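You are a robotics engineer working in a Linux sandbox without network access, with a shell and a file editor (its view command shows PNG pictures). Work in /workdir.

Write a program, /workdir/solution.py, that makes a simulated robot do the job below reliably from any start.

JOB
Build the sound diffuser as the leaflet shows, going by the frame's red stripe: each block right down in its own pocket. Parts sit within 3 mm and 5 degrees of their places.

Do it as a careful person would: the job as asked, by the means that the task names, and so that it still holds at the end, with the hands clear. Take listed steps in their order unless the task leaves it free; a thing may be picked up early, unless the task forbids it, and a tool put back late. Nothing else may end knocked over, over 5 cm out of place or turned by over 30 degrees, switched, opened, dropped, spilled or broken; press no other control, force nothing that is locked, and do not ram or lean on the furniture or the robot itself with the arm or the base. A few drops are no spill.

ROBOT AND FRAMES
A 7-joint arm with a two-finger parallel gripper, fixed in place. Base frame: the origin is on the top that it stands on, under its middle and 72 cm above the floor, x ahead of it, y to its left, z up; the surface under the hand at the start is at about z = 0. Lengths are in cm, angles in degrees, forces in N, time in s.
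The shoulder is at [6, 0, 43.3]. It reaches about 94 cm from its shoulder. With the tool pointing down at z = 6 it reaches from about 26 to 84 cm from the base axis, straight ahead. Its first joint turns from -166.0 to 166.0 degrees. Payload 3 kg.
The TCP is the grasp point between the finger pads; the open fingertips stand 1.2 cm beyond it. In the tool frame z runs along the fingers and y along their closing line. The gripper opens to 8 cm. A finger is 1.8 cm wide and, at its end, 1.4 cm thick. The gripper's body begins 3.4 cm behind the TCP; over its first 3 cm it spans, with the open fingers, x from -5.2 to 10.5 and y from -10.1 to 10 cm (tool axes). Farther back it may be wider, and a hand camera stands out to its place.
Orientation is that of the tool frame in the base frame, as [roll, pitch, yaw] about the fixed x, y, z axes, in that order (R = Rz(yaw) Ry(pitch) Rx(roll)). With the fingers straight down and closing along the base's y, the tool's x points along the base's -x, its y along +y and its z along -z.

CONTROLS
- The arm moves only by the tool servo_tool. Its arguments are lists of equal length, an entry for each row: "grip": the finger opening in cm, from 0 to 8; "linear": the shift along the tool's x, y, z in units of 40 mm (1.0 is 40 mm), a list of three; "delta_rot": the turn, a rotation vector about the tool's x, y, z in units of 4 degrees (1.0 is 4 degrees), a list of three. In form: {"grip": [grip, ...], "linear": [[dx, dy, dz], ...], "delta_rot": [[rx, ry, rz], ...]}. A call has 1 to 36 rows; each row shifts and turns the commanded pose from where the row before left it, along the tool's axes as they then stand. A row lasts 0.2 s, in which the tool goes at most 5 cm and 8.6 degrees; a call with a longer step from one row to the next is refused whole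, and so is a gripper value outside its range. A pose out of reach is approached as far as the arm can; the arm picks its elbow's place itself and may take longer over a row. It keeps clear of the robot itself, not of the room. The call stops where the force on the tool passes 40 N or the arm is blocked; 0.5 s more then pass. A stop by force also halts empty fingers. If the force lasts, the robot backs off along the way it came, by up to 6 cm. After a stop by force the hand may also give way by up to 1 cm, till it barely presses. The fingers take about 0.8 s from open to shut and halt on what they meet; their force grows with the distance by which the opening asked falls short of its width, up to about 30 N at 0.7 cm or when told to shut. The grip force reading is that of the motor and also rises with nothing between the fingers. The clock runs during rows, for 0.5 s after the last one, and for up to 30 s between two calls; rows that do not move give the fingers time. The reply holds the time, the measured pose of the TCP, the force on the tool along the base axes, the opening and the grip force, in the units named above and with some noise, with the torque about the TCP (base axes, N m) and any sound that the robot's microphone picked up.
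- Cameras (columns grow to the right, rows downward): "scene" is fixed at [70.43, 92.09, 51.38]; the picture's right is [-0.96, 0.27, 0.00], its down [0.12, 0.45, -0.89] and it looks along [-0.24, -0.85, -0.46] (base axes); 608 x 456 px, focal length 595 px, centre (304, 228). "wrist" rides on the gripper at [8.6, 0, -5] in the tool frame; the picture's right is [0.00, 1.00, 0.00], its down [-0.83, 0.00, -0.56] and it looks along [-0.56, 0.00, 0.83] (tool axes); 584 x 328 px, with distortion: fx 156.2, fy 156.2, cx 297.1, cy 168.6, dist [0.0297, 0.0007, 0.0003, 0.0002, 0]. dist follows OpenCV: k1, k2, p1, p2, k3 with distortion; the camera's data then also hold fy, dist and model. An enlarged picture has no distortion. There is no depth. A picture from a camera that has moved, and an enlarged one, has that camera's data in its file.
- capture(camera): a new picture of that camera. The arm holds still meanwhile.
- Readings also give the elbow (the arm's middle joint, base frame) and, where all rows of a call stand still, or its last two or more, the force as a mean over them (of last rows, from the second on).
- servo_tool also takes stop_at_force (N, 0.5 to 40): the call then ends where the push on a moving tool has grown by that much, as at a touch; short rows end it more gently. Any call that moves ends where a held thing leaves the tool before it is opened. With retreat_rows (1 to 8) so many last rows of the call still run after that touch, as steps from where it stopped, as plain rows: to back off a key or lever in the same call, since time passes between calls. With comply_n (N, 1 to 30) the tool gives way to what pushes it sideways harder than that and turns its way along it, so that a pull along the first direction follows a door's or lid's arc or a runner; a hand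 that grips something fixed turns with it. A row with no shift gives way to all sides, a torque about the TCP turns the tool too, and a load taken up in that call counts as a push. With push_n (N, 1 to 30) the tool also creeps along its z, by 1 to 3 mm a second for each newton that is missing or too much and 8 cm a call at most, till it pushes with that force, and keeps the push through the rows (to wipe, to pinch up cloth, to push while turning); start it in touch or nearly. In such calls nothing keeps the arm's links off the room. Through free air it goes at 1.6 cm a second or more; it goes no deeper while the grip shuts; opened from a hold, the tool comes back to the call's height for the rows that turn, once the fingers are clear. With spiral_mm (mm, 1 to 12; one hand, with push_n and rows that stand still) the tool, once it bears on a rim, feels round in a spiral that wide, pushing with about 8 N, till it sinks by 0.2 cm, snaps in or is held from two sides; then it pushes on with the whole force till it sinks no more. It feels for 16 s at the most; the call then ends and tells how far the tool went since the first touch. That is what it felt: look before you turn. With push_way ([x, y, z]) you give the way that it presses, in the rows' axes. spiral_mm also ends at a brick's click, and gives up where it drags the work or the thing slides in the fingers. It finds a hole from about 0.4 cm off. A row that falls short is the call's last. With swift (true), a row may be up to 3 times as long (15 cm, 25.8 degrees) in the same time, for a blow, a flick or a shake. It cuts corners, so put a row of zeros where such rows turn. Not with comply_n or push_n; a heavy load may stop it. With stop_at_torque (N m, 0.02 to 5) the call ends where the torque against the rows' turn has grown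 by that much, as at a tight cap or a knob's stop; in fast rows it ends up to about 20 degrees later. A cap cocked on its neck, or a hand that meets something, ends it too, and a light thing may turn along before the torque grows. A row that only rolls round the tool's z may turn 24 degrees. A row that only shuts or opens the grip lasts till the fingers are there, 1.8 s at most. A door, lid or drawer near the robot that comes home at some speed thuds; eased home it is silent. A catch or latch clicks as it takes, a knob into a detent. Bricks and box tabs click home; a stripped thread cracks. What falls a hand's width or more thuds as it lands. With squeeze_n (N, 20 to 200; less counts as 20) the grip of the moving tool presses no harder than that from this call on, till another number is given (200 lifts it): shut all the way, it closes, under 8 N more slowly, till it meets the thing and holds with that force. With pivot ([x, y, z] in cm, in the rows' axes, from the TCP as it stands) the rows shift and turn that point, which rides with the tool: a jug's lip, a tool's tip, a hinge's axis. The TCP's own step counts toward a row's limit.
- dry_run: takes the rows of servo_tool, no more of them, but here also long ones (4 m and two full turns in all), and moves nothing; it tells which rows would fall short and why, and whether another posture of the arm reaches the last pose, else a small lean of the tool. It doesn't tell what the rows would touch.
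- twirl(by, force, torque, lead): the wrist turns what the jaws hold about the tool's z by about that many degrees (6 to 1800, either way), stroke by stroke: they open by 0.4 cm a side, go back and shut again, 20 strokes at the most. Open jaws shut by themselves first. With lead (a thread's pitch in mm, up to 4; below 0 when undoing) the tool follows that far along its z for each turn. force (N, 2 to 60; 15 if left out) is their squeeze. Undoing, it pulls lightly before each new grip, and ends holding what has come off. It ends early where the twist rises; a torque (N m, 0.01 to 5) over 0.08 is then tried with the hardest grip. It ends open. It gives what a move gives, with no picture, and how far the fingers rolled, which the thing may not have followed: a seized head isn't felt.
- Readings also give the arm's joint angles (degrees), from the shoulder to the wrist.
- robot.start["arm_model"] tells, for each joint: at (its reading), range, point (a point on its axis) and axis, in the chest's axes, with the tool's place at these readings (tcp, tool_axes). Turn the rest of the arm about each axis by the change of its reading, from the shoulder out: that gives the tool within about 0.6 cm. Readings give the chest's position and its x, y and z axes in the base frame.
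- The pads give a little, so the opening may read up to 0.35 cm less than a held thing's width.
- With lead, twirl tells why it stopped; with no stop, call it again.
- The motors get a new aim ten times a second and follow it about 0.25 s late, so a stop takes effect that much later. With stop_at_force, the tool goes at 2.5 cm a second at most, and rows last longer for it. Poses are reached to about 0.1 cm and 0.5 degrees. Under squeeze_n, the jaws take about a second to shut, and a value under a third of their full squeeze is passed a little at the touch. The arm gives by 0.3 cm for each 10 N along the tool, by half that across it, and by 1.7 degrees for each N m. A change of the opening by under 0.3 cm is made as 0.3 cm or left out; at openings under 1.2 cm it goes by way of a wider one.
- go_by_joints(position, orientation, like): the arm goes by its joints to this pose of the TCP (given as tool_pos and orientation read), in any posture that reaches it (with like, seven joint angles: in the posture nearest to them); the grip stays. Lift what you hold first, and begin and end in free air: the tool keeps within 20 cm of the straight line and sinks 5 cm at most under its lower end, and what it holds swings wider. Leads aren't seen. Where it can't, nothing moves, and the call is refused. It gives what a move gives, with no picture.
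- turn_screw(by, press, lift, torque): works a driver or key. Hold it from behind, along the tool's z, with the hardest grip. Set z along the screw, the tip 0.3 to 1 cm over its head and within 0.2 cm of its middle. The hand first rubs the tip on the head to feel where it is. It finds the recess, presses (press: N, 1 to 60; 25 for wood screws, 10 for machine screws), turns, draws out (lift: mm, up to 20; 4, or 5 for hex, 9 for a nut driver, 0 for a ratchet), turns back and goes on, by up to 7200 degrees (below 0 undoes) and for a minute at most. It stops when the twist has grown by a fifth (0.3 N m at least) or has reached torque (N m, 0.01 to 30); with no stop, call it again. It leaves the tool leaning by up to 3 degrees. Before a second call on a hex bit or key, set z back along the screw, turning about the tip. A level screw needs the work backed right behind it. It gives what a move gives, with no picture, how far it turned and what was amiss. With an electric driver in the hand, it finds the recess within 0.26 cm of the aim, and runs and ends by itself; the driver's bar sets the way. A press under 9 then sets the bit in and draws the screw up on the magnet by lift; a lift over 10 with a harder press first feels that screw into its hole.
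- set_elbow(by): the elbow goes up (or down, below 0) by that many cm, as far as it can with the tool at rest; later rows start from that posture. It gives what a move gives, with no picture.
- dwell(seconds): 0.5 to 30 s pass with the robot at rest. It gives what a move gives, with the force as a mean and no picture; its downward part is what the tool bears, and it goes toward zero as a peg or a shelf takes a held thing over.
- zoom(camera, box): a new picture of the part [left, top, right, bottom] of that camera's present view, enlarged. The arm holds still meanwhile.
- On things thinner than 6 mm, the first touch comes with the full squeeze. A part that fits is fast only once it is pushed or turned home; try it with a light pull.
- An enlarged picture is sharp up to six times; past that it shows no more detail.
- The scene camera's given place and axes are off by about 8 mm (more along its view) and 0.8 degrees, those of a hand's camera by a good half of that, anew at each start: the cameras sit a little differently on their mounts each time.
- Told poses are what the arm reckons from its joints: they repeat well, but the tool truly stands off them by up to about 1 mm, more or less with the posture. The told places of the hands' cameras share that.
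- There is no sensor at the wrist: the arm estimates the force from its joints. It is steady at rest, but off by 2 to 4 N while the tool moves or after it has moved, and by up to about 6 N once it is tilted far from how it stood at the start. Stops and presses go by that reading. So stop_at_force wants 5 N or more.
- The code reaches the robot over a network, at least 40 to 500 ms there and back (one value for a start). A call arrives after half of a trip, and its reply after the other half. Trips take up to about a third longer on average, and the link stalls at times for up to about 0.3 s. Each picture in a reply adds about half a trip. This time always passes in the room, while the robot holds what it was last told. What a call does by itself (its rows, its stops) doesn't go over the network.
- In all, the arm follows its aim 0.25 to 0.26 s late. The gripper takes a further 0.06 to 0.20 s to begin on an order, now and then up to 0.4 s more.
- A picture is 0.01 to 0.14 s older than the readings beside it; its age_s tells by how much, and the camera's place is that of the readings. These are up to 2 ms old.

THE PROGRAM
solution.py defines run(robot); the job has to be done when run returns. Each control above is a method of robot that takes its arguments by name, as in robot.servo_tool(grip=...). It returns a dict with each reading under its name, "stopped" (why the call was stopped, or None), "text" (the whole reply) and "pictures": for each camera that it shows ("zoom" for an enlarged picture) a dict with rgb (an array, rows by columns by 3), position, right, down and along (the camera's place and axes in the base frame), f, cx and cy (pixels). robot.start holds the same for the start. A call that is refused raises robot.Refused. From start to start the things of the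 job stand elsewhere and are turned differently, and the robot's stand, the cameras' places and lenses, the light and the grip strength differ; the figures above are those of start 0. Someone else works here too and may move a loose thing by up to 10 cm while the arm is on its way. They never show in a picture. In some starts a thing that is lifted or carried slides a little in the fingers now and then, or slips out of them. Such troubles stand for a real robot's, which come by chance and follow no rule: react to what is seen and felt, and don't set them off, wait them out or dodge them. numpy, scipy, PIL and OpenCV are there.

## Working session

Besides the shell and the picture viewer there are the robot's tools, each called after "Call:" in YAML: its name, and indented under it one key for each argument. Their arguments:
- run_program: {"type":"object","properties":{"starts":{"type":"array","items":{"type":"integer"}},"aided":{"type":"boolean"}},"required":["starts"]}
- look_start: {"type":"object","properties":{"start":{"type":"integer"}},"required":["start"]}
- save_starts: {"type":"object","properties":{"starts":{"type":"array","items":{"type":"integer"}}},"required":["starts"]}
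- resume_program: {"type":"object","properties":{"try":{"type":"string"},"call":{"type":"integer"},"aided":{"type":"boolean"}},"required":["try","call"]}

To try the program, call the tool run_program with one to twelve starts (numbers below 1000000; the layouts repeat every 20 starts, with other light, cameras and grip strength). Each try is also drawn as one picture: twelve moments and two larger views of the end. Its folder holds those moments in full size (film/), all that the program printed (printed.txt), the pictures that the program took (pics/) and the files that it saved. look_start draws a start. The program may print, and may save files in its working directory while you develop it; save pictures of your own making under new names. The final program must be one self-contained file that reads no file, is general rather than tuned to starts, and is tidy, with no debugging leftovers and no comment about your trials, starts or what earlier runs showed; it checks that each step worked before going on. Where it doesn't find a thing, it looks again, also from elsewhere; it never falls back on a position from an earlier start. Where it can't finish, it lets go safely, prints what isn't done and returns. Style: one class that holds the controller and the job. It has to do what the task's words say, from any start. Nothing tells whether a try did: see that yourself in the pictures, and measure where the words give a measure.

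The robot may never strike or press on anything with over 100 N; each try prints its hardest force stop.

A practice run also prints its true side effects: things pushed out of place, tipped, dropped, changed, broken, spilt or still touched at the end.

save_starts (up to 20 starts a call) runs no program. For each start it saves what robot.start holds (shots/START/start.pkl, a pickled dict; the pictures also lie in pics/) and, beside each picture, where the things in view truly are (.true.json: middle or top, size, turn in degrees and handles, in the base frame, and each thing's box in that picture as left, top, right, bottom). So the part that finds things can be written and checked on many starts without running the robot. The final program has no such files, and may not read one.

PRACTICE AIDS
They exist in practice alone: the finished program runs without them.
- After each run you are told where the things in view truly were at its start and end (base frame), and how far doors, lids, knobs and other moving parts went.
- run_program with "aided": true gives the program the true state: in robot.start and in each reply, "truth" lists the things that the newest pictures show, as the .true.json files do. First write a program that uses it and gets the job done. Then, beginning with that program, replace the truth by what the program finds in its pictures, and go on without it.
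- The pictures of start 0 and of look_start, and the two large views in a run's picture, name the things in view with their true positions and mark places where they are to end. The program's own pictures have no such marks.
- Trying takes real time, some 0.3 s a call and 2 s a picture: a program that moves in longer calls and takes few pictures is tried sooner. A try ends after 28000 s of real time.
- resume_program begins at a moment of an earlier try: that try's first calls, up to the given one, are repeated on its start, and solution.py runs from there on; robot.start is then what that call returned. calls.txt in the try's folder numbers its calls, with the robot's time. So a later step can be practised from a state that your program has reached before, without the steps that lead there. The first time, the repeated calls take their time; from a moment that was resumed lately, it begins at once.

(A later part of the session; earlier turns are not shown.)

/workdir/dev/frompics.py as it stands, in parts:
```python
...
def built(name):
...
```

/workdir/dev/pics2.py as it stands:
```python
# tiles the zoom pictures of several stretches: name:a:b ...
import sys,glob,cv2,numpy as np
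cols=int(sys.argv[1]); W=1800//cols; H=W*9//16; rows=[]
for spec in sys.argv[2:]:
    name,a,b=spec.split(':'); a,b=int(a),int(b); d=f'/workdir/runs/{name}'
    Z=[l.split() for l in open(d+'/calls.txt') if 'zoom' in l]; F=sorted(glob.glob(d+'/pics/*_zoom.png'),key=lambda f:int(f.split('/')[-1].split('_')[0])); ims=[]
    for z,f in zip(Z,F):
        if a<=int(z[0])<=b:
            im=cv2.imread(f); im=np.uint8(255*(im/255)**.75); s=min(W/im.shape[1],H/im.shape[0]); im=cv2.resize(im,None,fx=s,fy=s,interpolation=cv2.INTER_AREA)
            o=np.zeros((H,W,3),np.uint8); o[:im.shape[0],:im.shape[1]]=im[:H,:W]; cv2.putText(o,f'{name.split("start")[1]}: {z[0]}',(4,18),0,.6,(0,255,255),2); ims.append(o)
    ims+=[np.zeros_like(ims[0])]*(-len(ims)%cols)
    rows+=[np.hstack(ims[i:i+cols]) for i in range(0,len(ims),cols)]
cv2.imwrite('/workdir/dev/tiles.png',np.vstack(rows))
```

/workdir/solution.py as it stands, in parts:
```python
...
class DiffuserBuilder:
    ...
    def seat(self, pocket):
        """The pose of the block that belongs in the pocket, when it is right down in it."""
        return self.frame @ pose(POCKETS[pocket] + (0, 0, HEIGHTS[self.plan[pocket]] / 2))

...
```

View /workdir/dev/ends037.png

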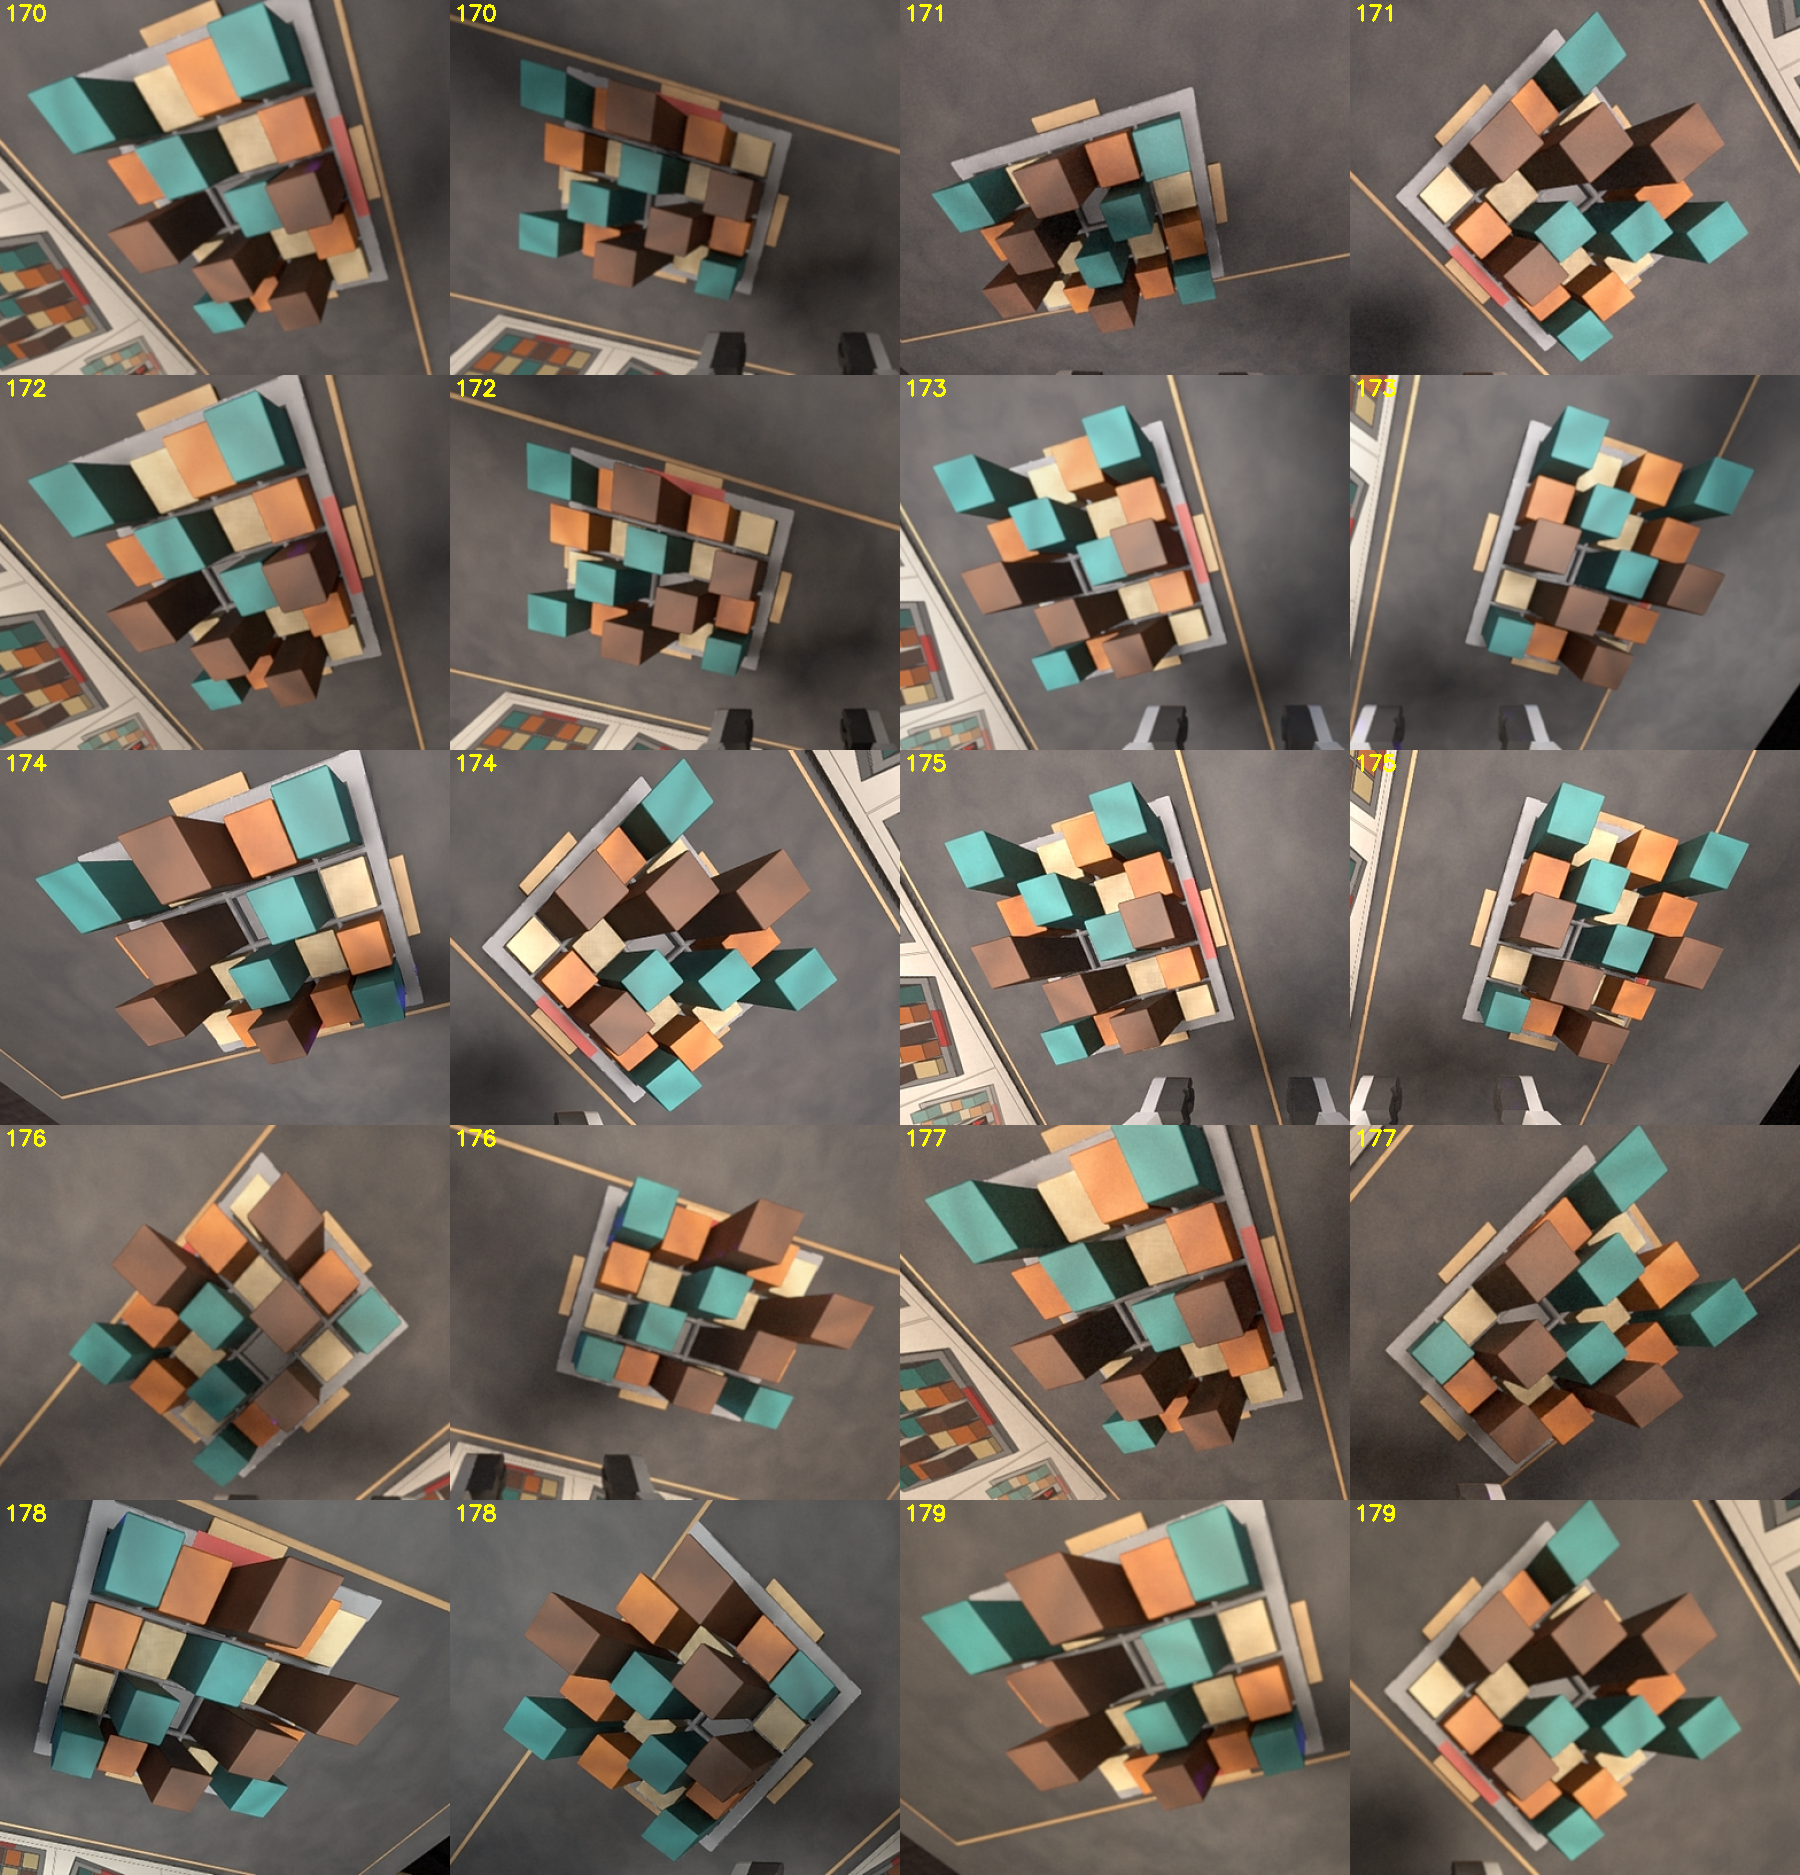

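```bash
cd /workdir/dev; grep -n "def seat" -A8 ../solution.py | head -30; python - <<'E'
from frompics import *
j,P,ag=built('037_start179')
for c,k in sorted(j.plan.items()):
    try: print(c,k,np.round(j.seat(c)[:3,3],1))
    except Exception as e: print(c,k,e); break
E
python pics2.py 5 037_start172:42:58 037_start172:196:210 037_start172:235:265 037_start172:291:306 037_start172:423:439 037_start175:71:86 037_start175:123:149; cp tiles.png tilesA.png
python pics2.py 5 037_start174:129:144 037_start174:224:239 037_start174:251:268 037_start174:319:336 037_start174:363:382 037_start174:437:454 037_start178:76:91 037_start178:262:276 037_start178:314:331; cp tiles.png tilesB.png
```

```text
1045:    def seat(self, pocket):
1046-        """The pose of the block that belongs in the pocket, when it is right down in it."""
1047-        return self.frame @ pose(POCKETS[pocket] + (0, 0, HEIGHTS[self.plan[pocket]] / 2))
1048-
1049-    def check_seat(self, block):
1050-        """Notes the pocket that the block is right down in, if there is one.
1051-
1052-        A block that fell into a pocket may sit cocked, so only pockets filled by hand count.
1053-        """
(0, 0) teal [66.8 20.9  5.4]
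(0, 1) cream [64.  18.   3.4]
(0, 2) brown [61.2 15.2  6.4]
(0, 3) orange [58.3 12.3  4.4]
(0, 4) teal [55.5  9.5  5.4]
(1, 0) orange [64.  23.7  4.4]
(1, 1) brown [61.1 20.8  6.4]
(1, 3) teal [55.5 15.2  5.4]
(1, 4) cream [52.7 12.3  3.4]
(2, 0) brown [61.1 26.5  6.4]
(2, 1) cream [58.3 23.7  3.4]
(2, 2) teal [55.5 20.8  5.4]
(2, 3) cream [52.7 18.   3.4]
(2, 4) orange [49.8 15.1  4.4]
(3, 0) cream [58.3 29.3  3.4]
(3, 1) orange [55.5 26.5  4.4]
(3, 2) brown [52.6 23.6  6.4]
(3, 3) orange [49.8 20.8  4.4]
(3, 4) teal [47.  18.   5.4]
```

View /workdir/dev/tilesA.png

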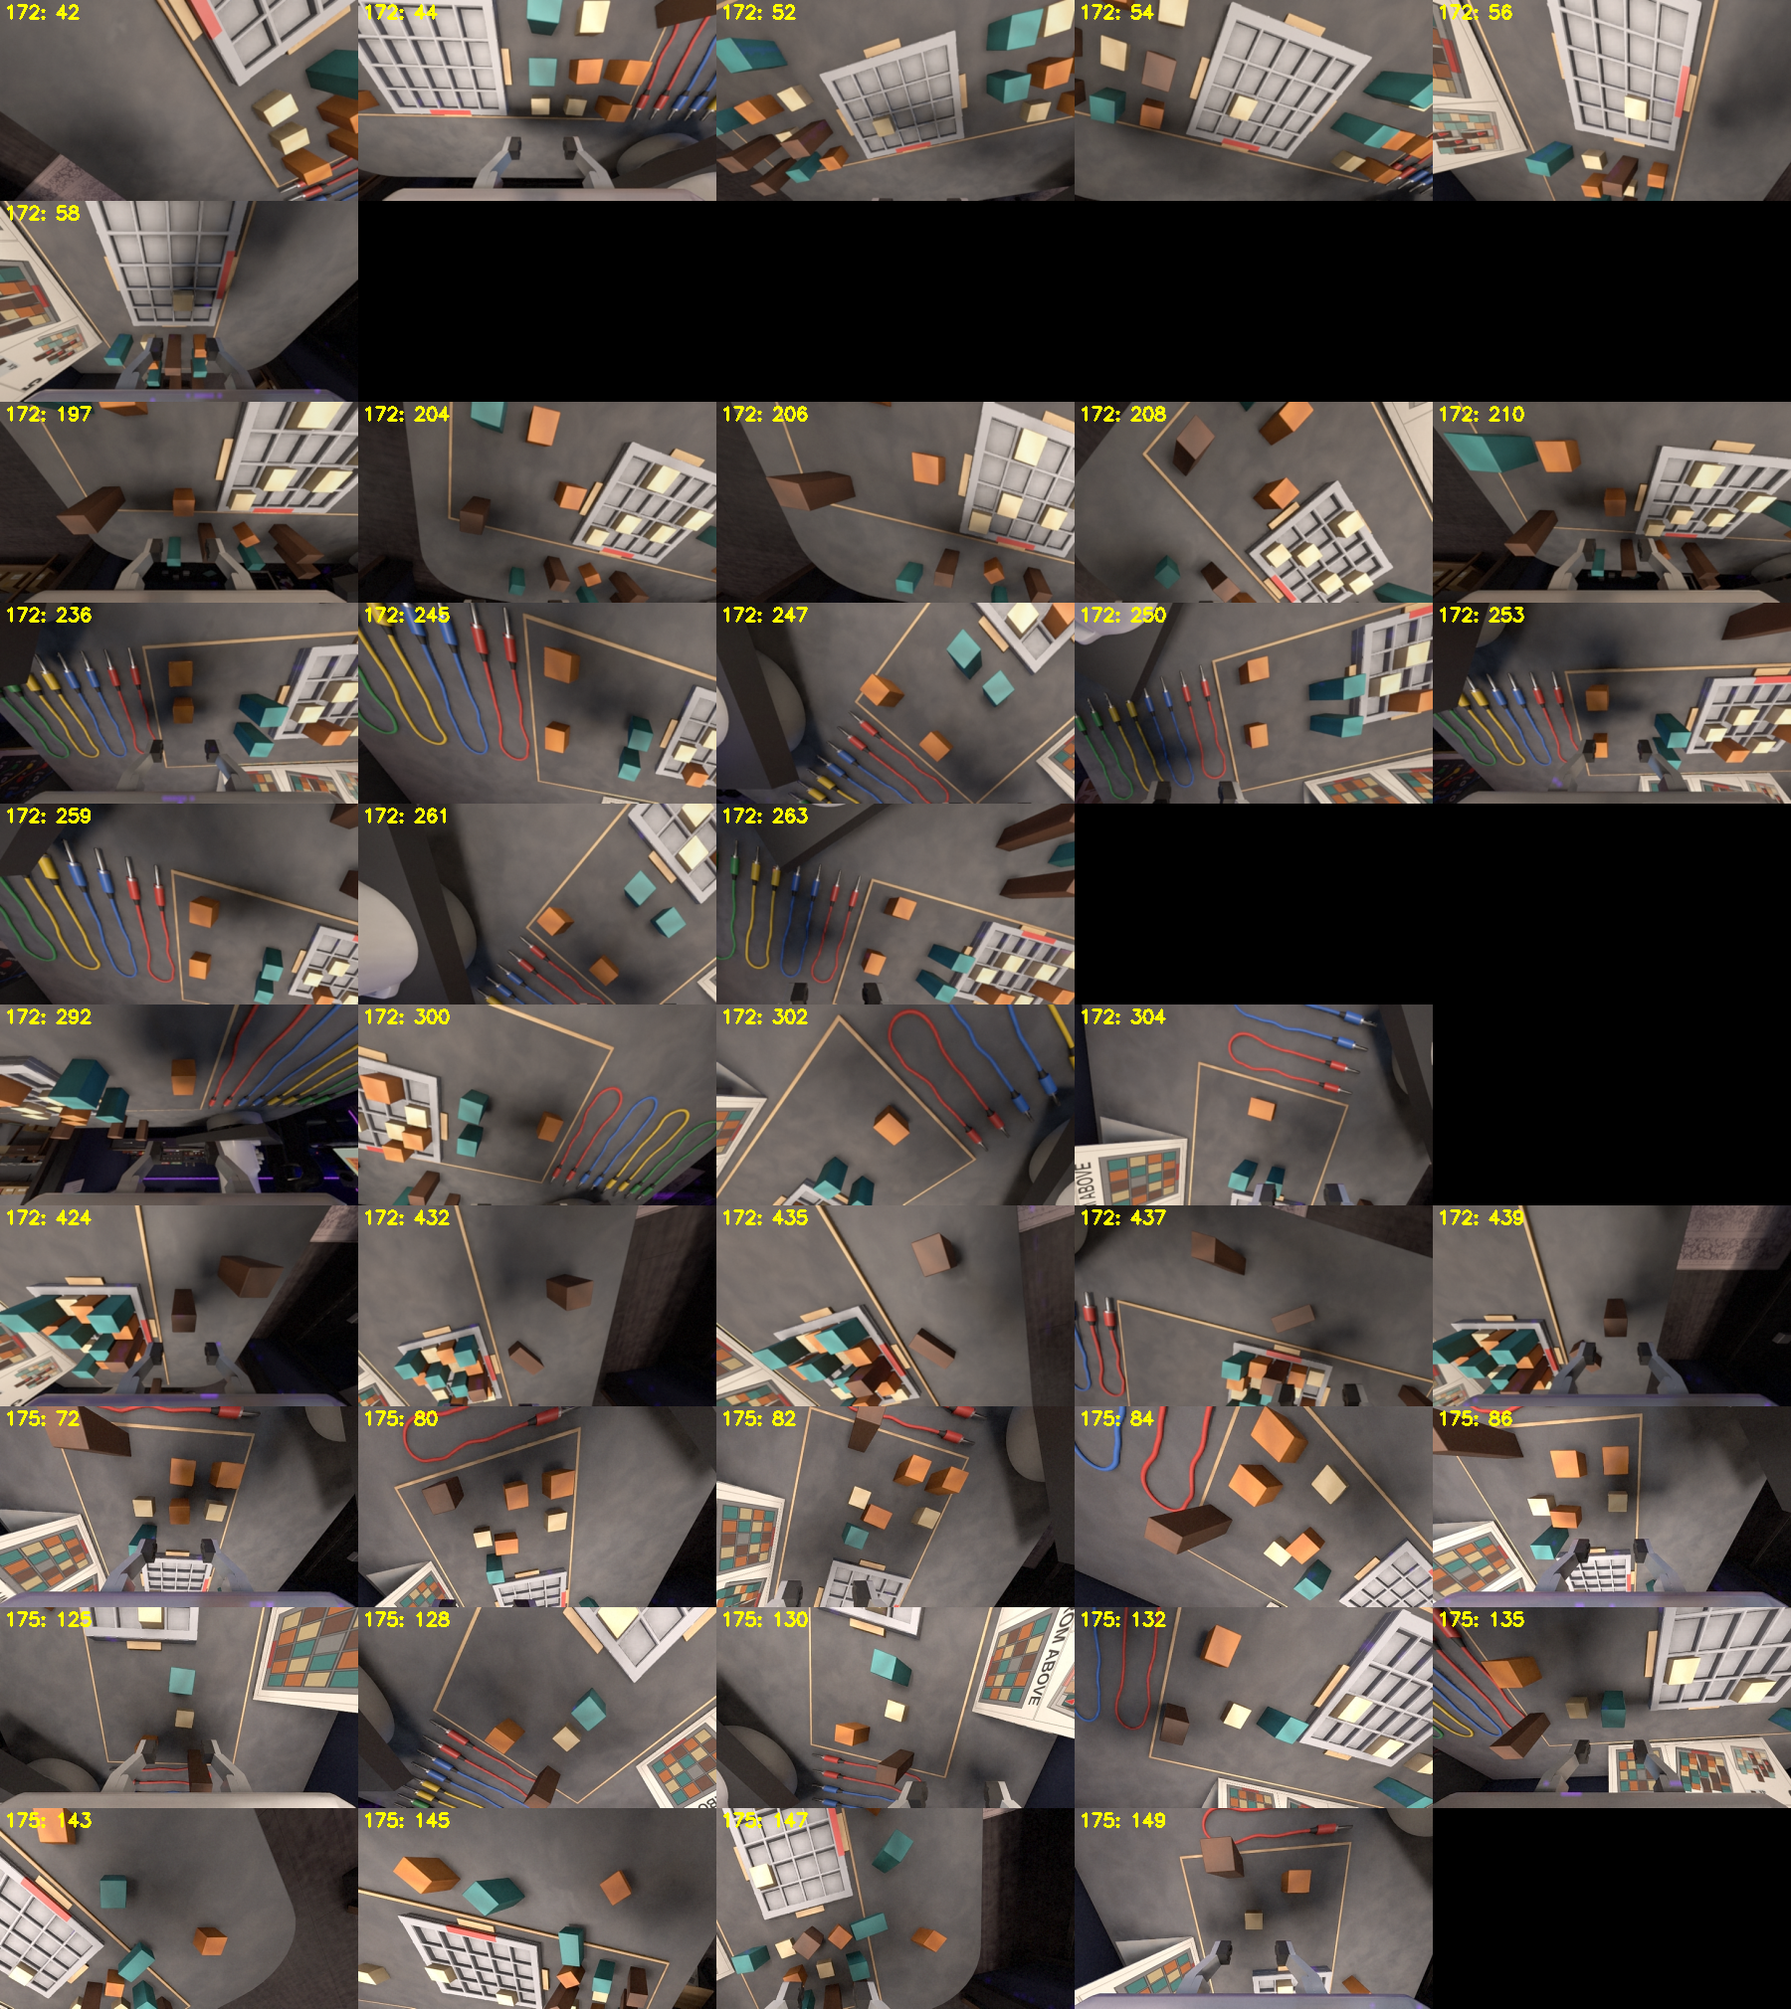

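View /workdir/dev/tilesB.png

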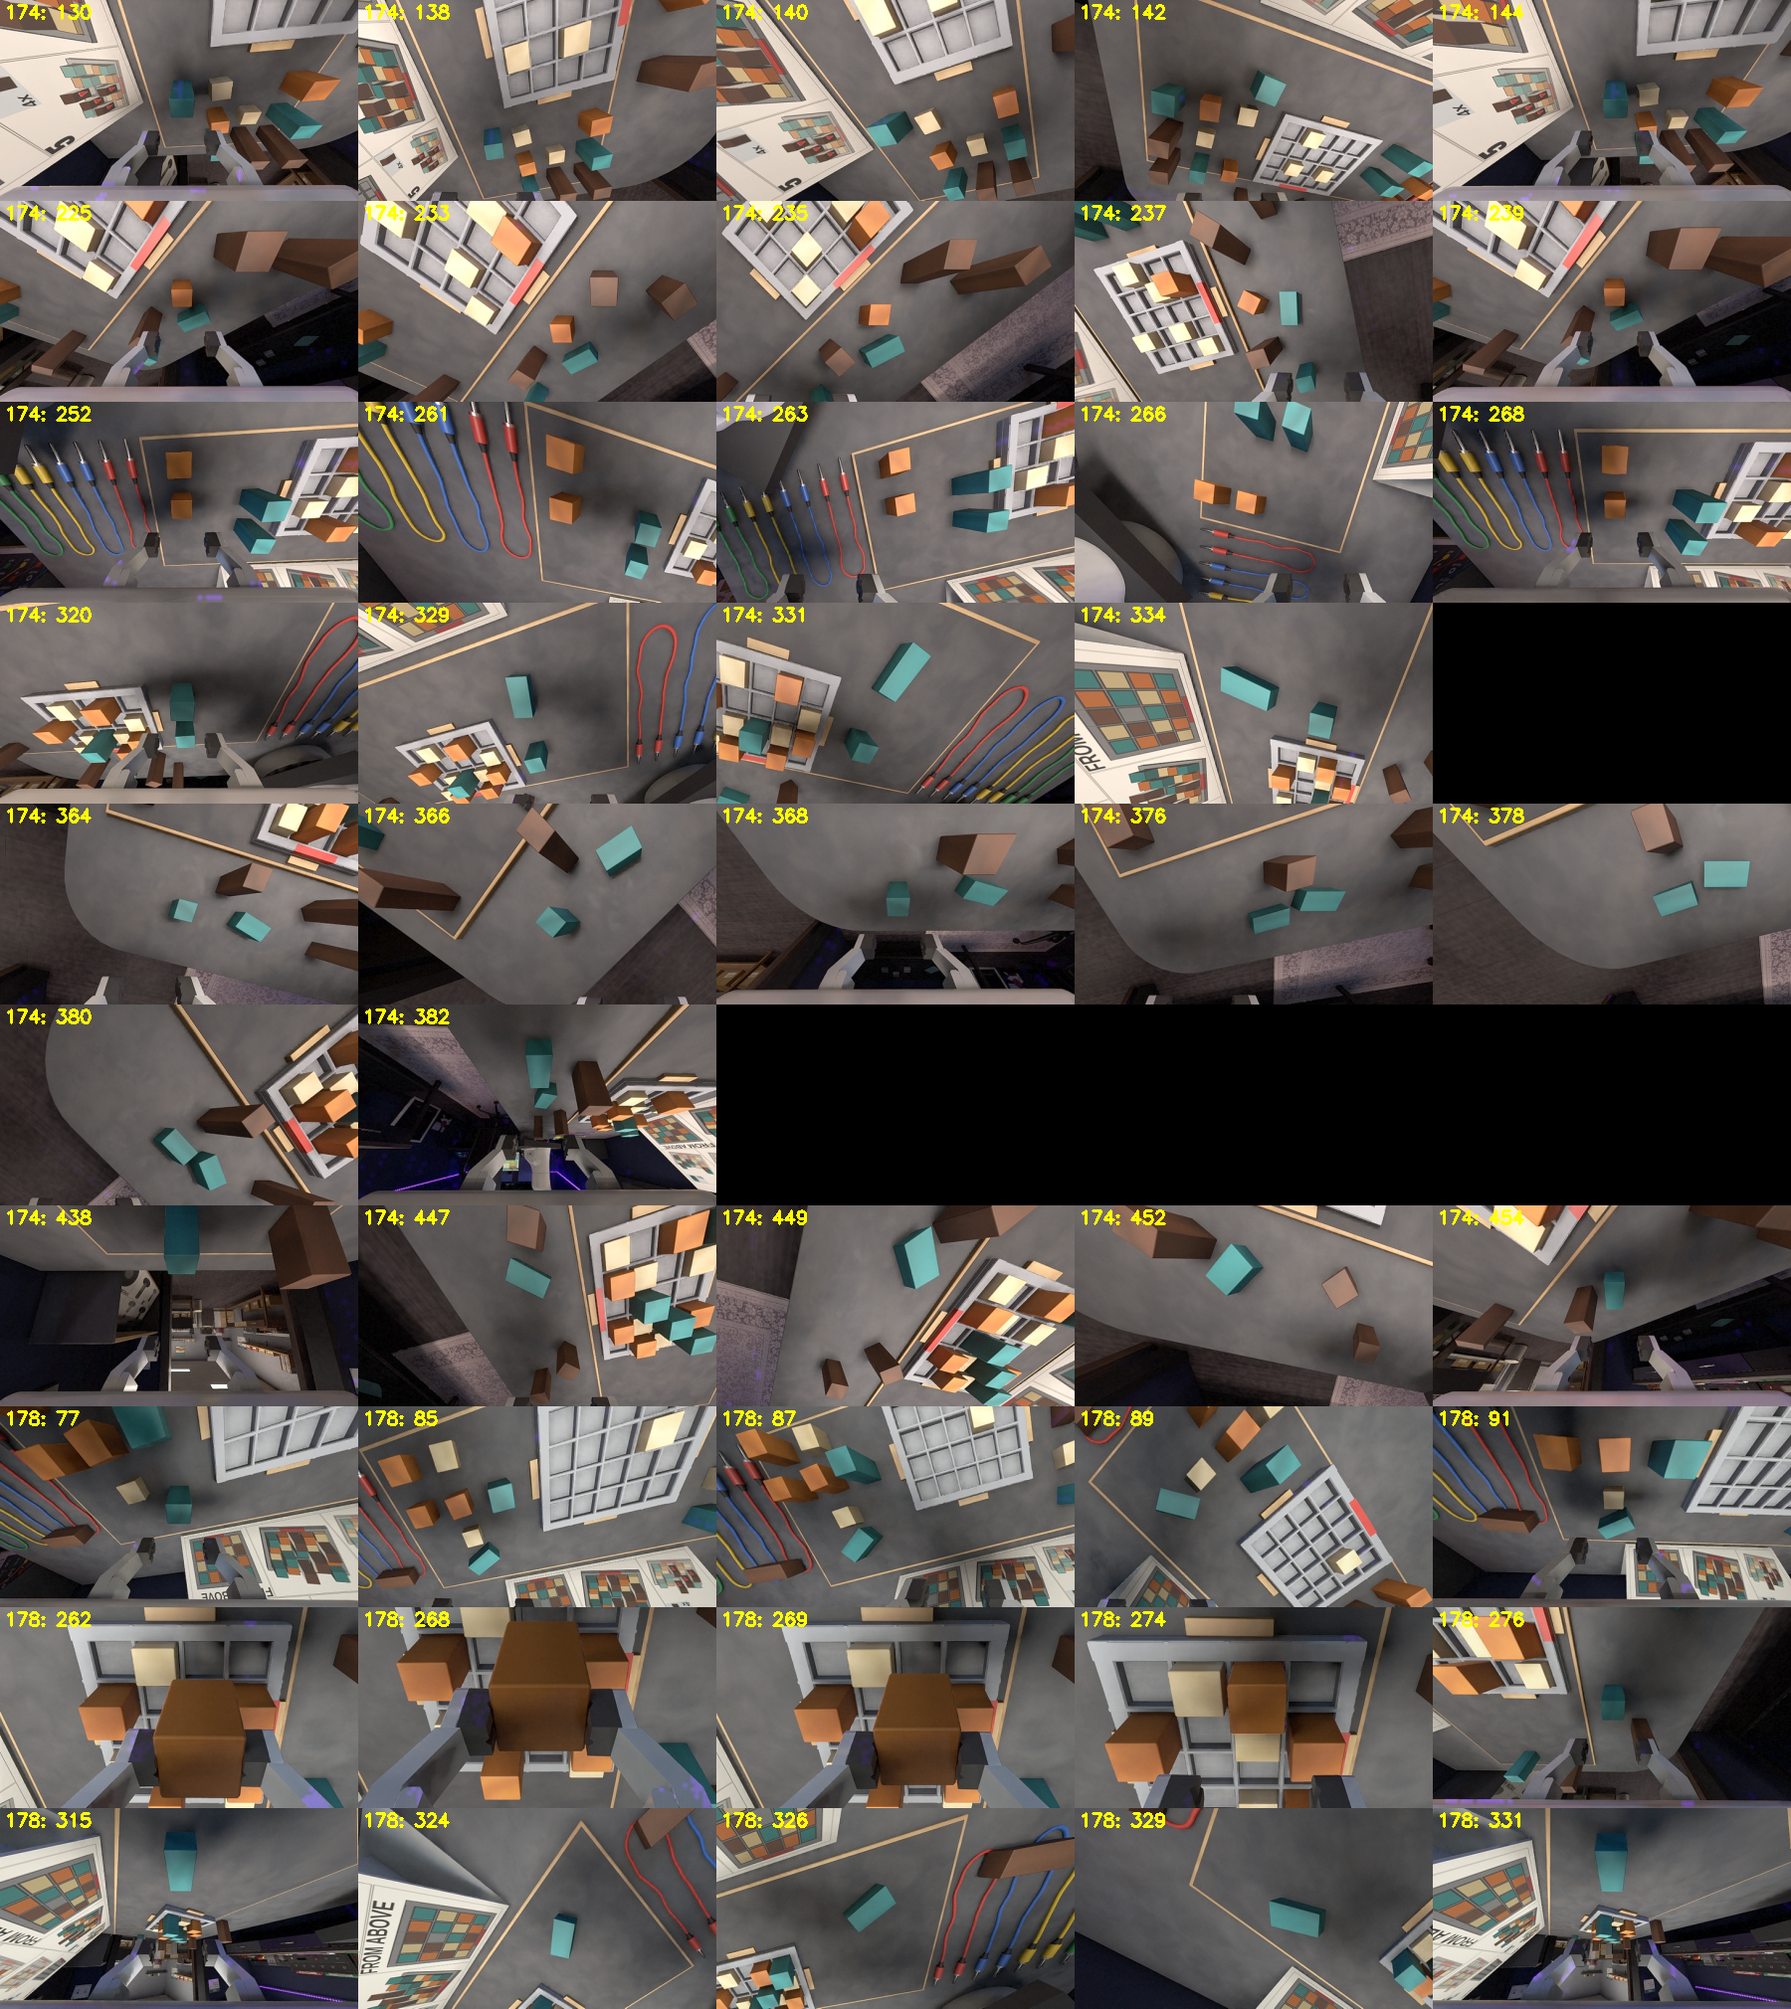

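```bash
cd /workdir/dev; python pics2.py 5 037_start174:143:226; cp tiles.png tilesA.png; sed -n 140,165p ../runs/037_start174/calls.txt; ls ../runs/037_start174/film
```

```text
140 291.7 s zoom
141 296.9 s servo_tool
142 296.9 s zoom
143 306.0 s servo_tool
144 306.1 s zoom
145 307.2 s servo_tool
146 310.3 s servo_tool
147 311.8 s servo_tool
148 317.6 s servo_tool
149 317.6 s zoom
150 321.1 s servo_tool
151 322.2 s servo_tool
152 323.4 s servo_tool
153 326.7 s servo_tool
154 326.8 s zoom
155 330.4 s servo_tool
156 330.4 s zoom
157 331.5 s set_elbow
158 334.9 s servo_tool
159 334.9 s zoom
160 342.6 s servo_tool
161 342.7 s zoom
162 343.9 s servo_tool
163 348.3 s servo_tool
164 349.9 s servo_tool
165 355.1 s servo_tool
00_0s.png
01_44s.png
02_87s.png
03_125s.png
04_195s.png
05_284s.png
06_362s.png
07_507s.png
08_705s.png
09_874s.png
10_1026s.png
11_1185s.png
```

View /workdir/dev/tilesA.png

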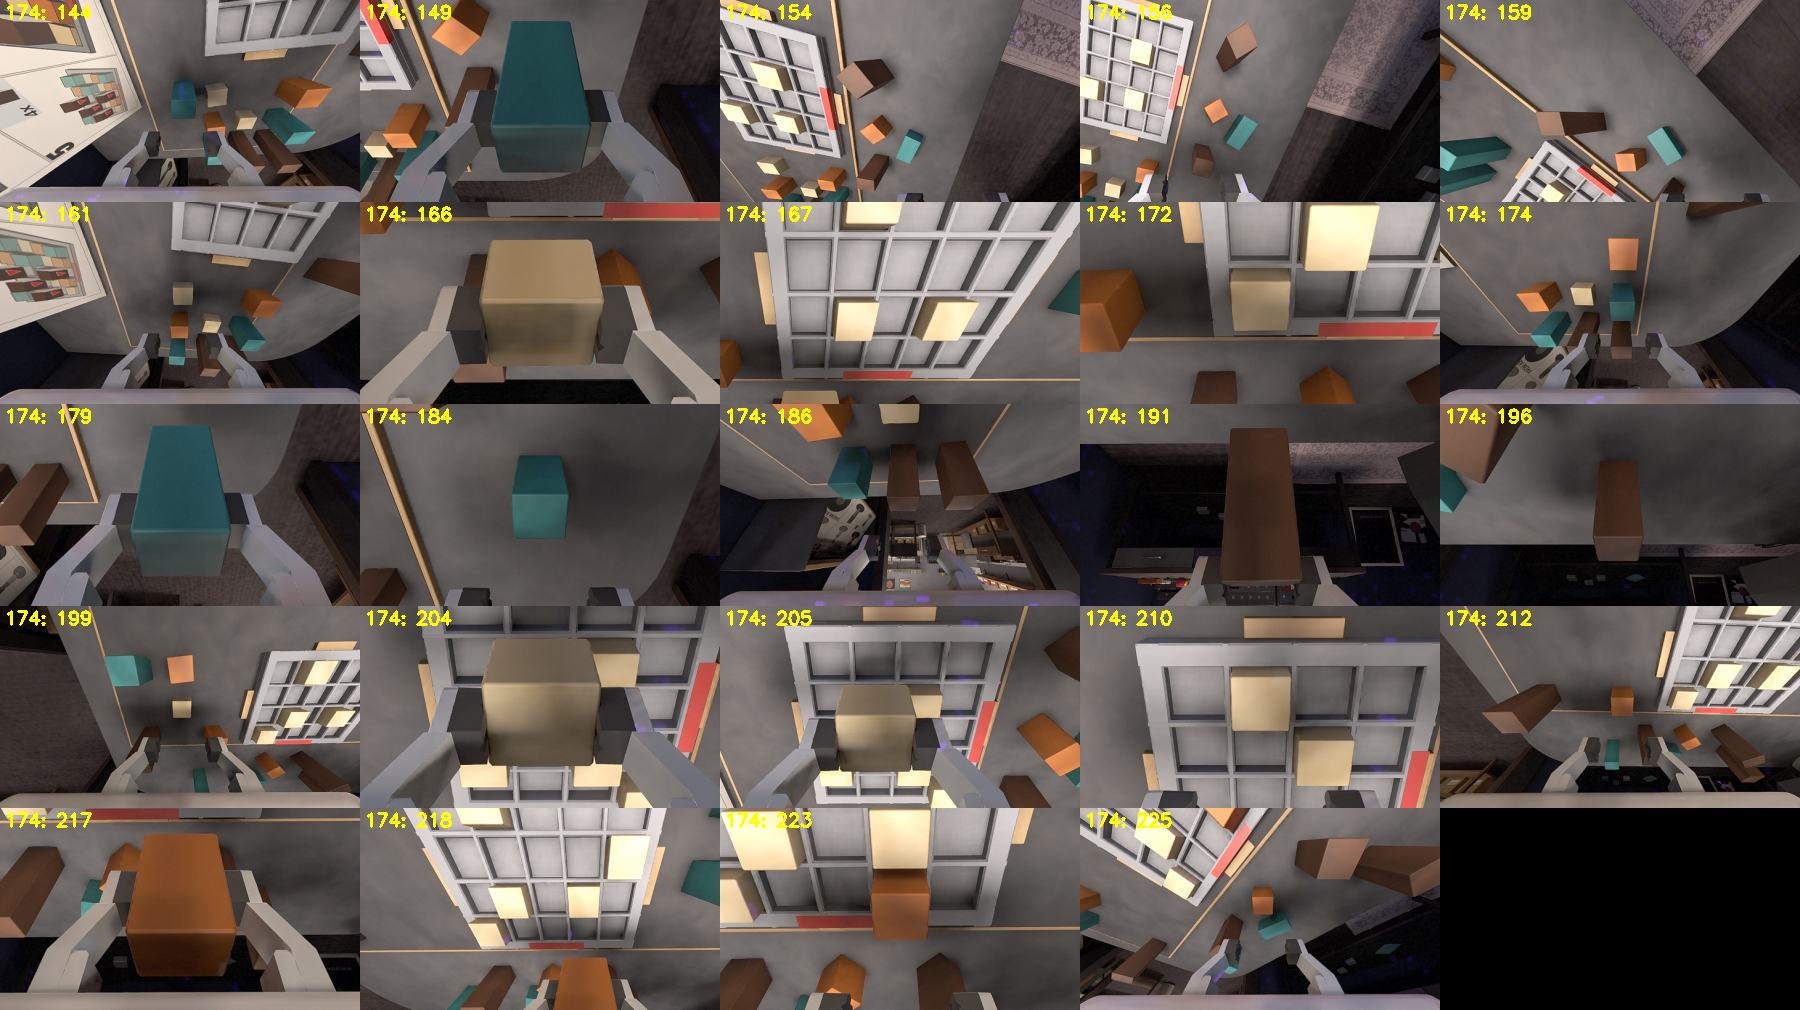

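```bash
cd /workdir/dev; python pics2.py 5 037_start174:408:425 037_start174:453:471 037_start173:332:348 037_start176:390:411; cp tiles.png tilesA.png; cd /workdir; python -m py_compile solution.py && echo compiled; grep -n -E "open\(|pickle|truth|imwrite|np\.load|np\.save" solution.py; md5sum solution.py
```

```text
compiled
89095d71a1cacc70a5186899e5e3fd2c  solution.py
```

View /workdir/dev/tilesA.png

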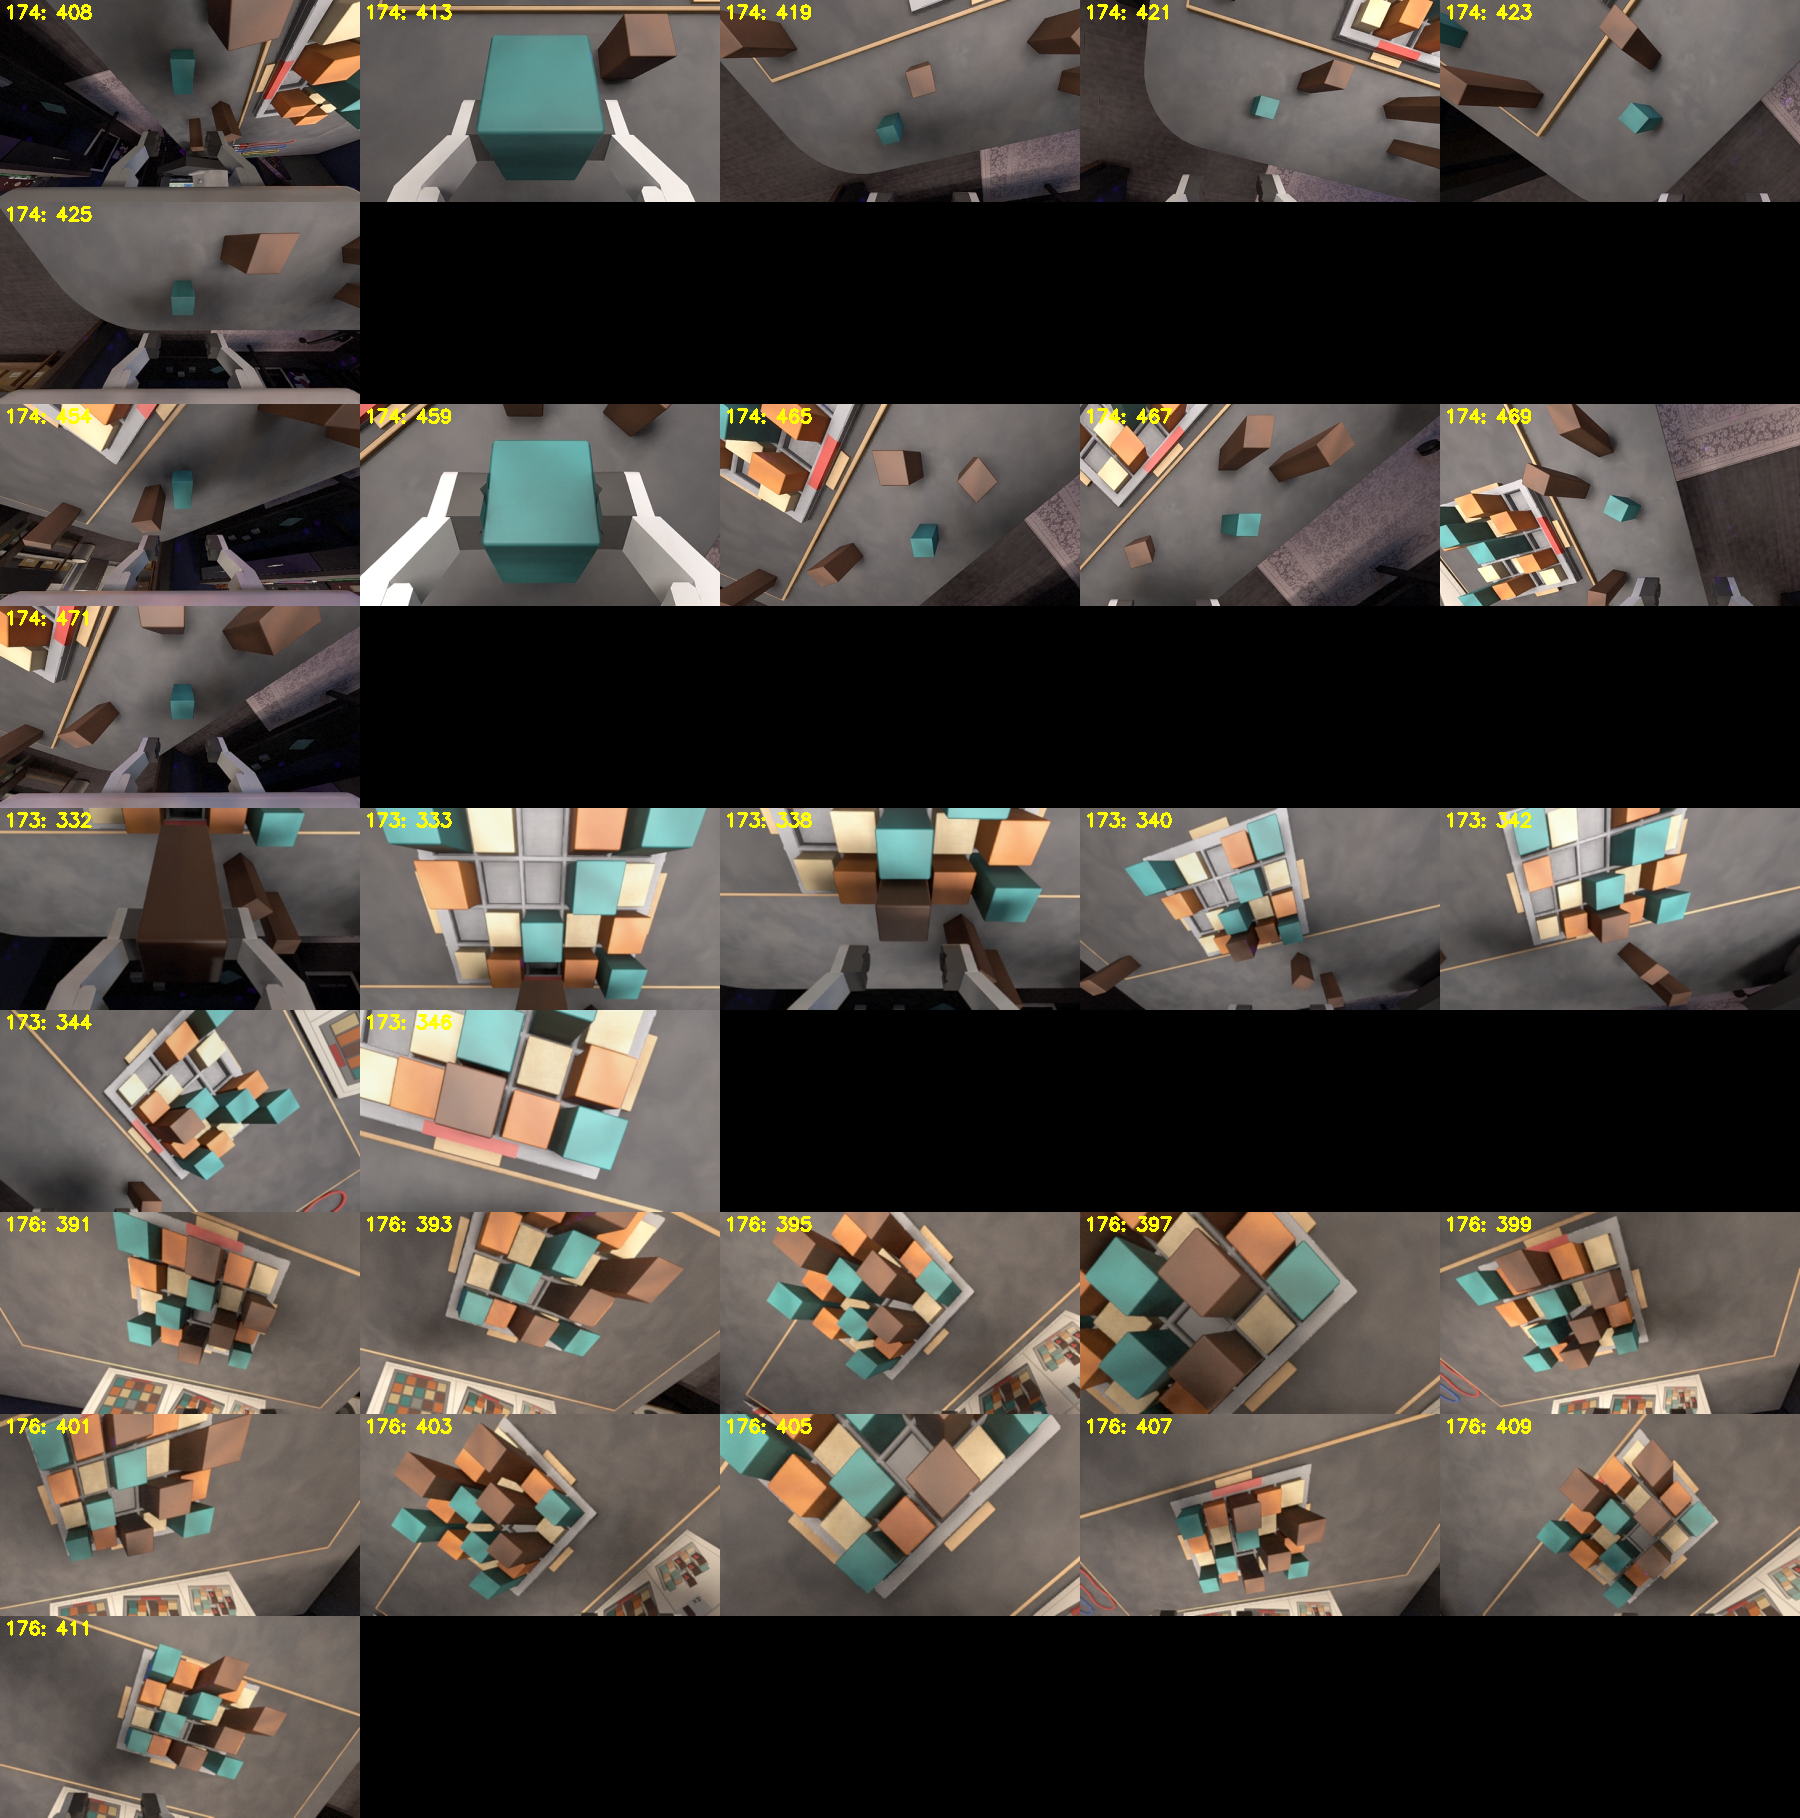

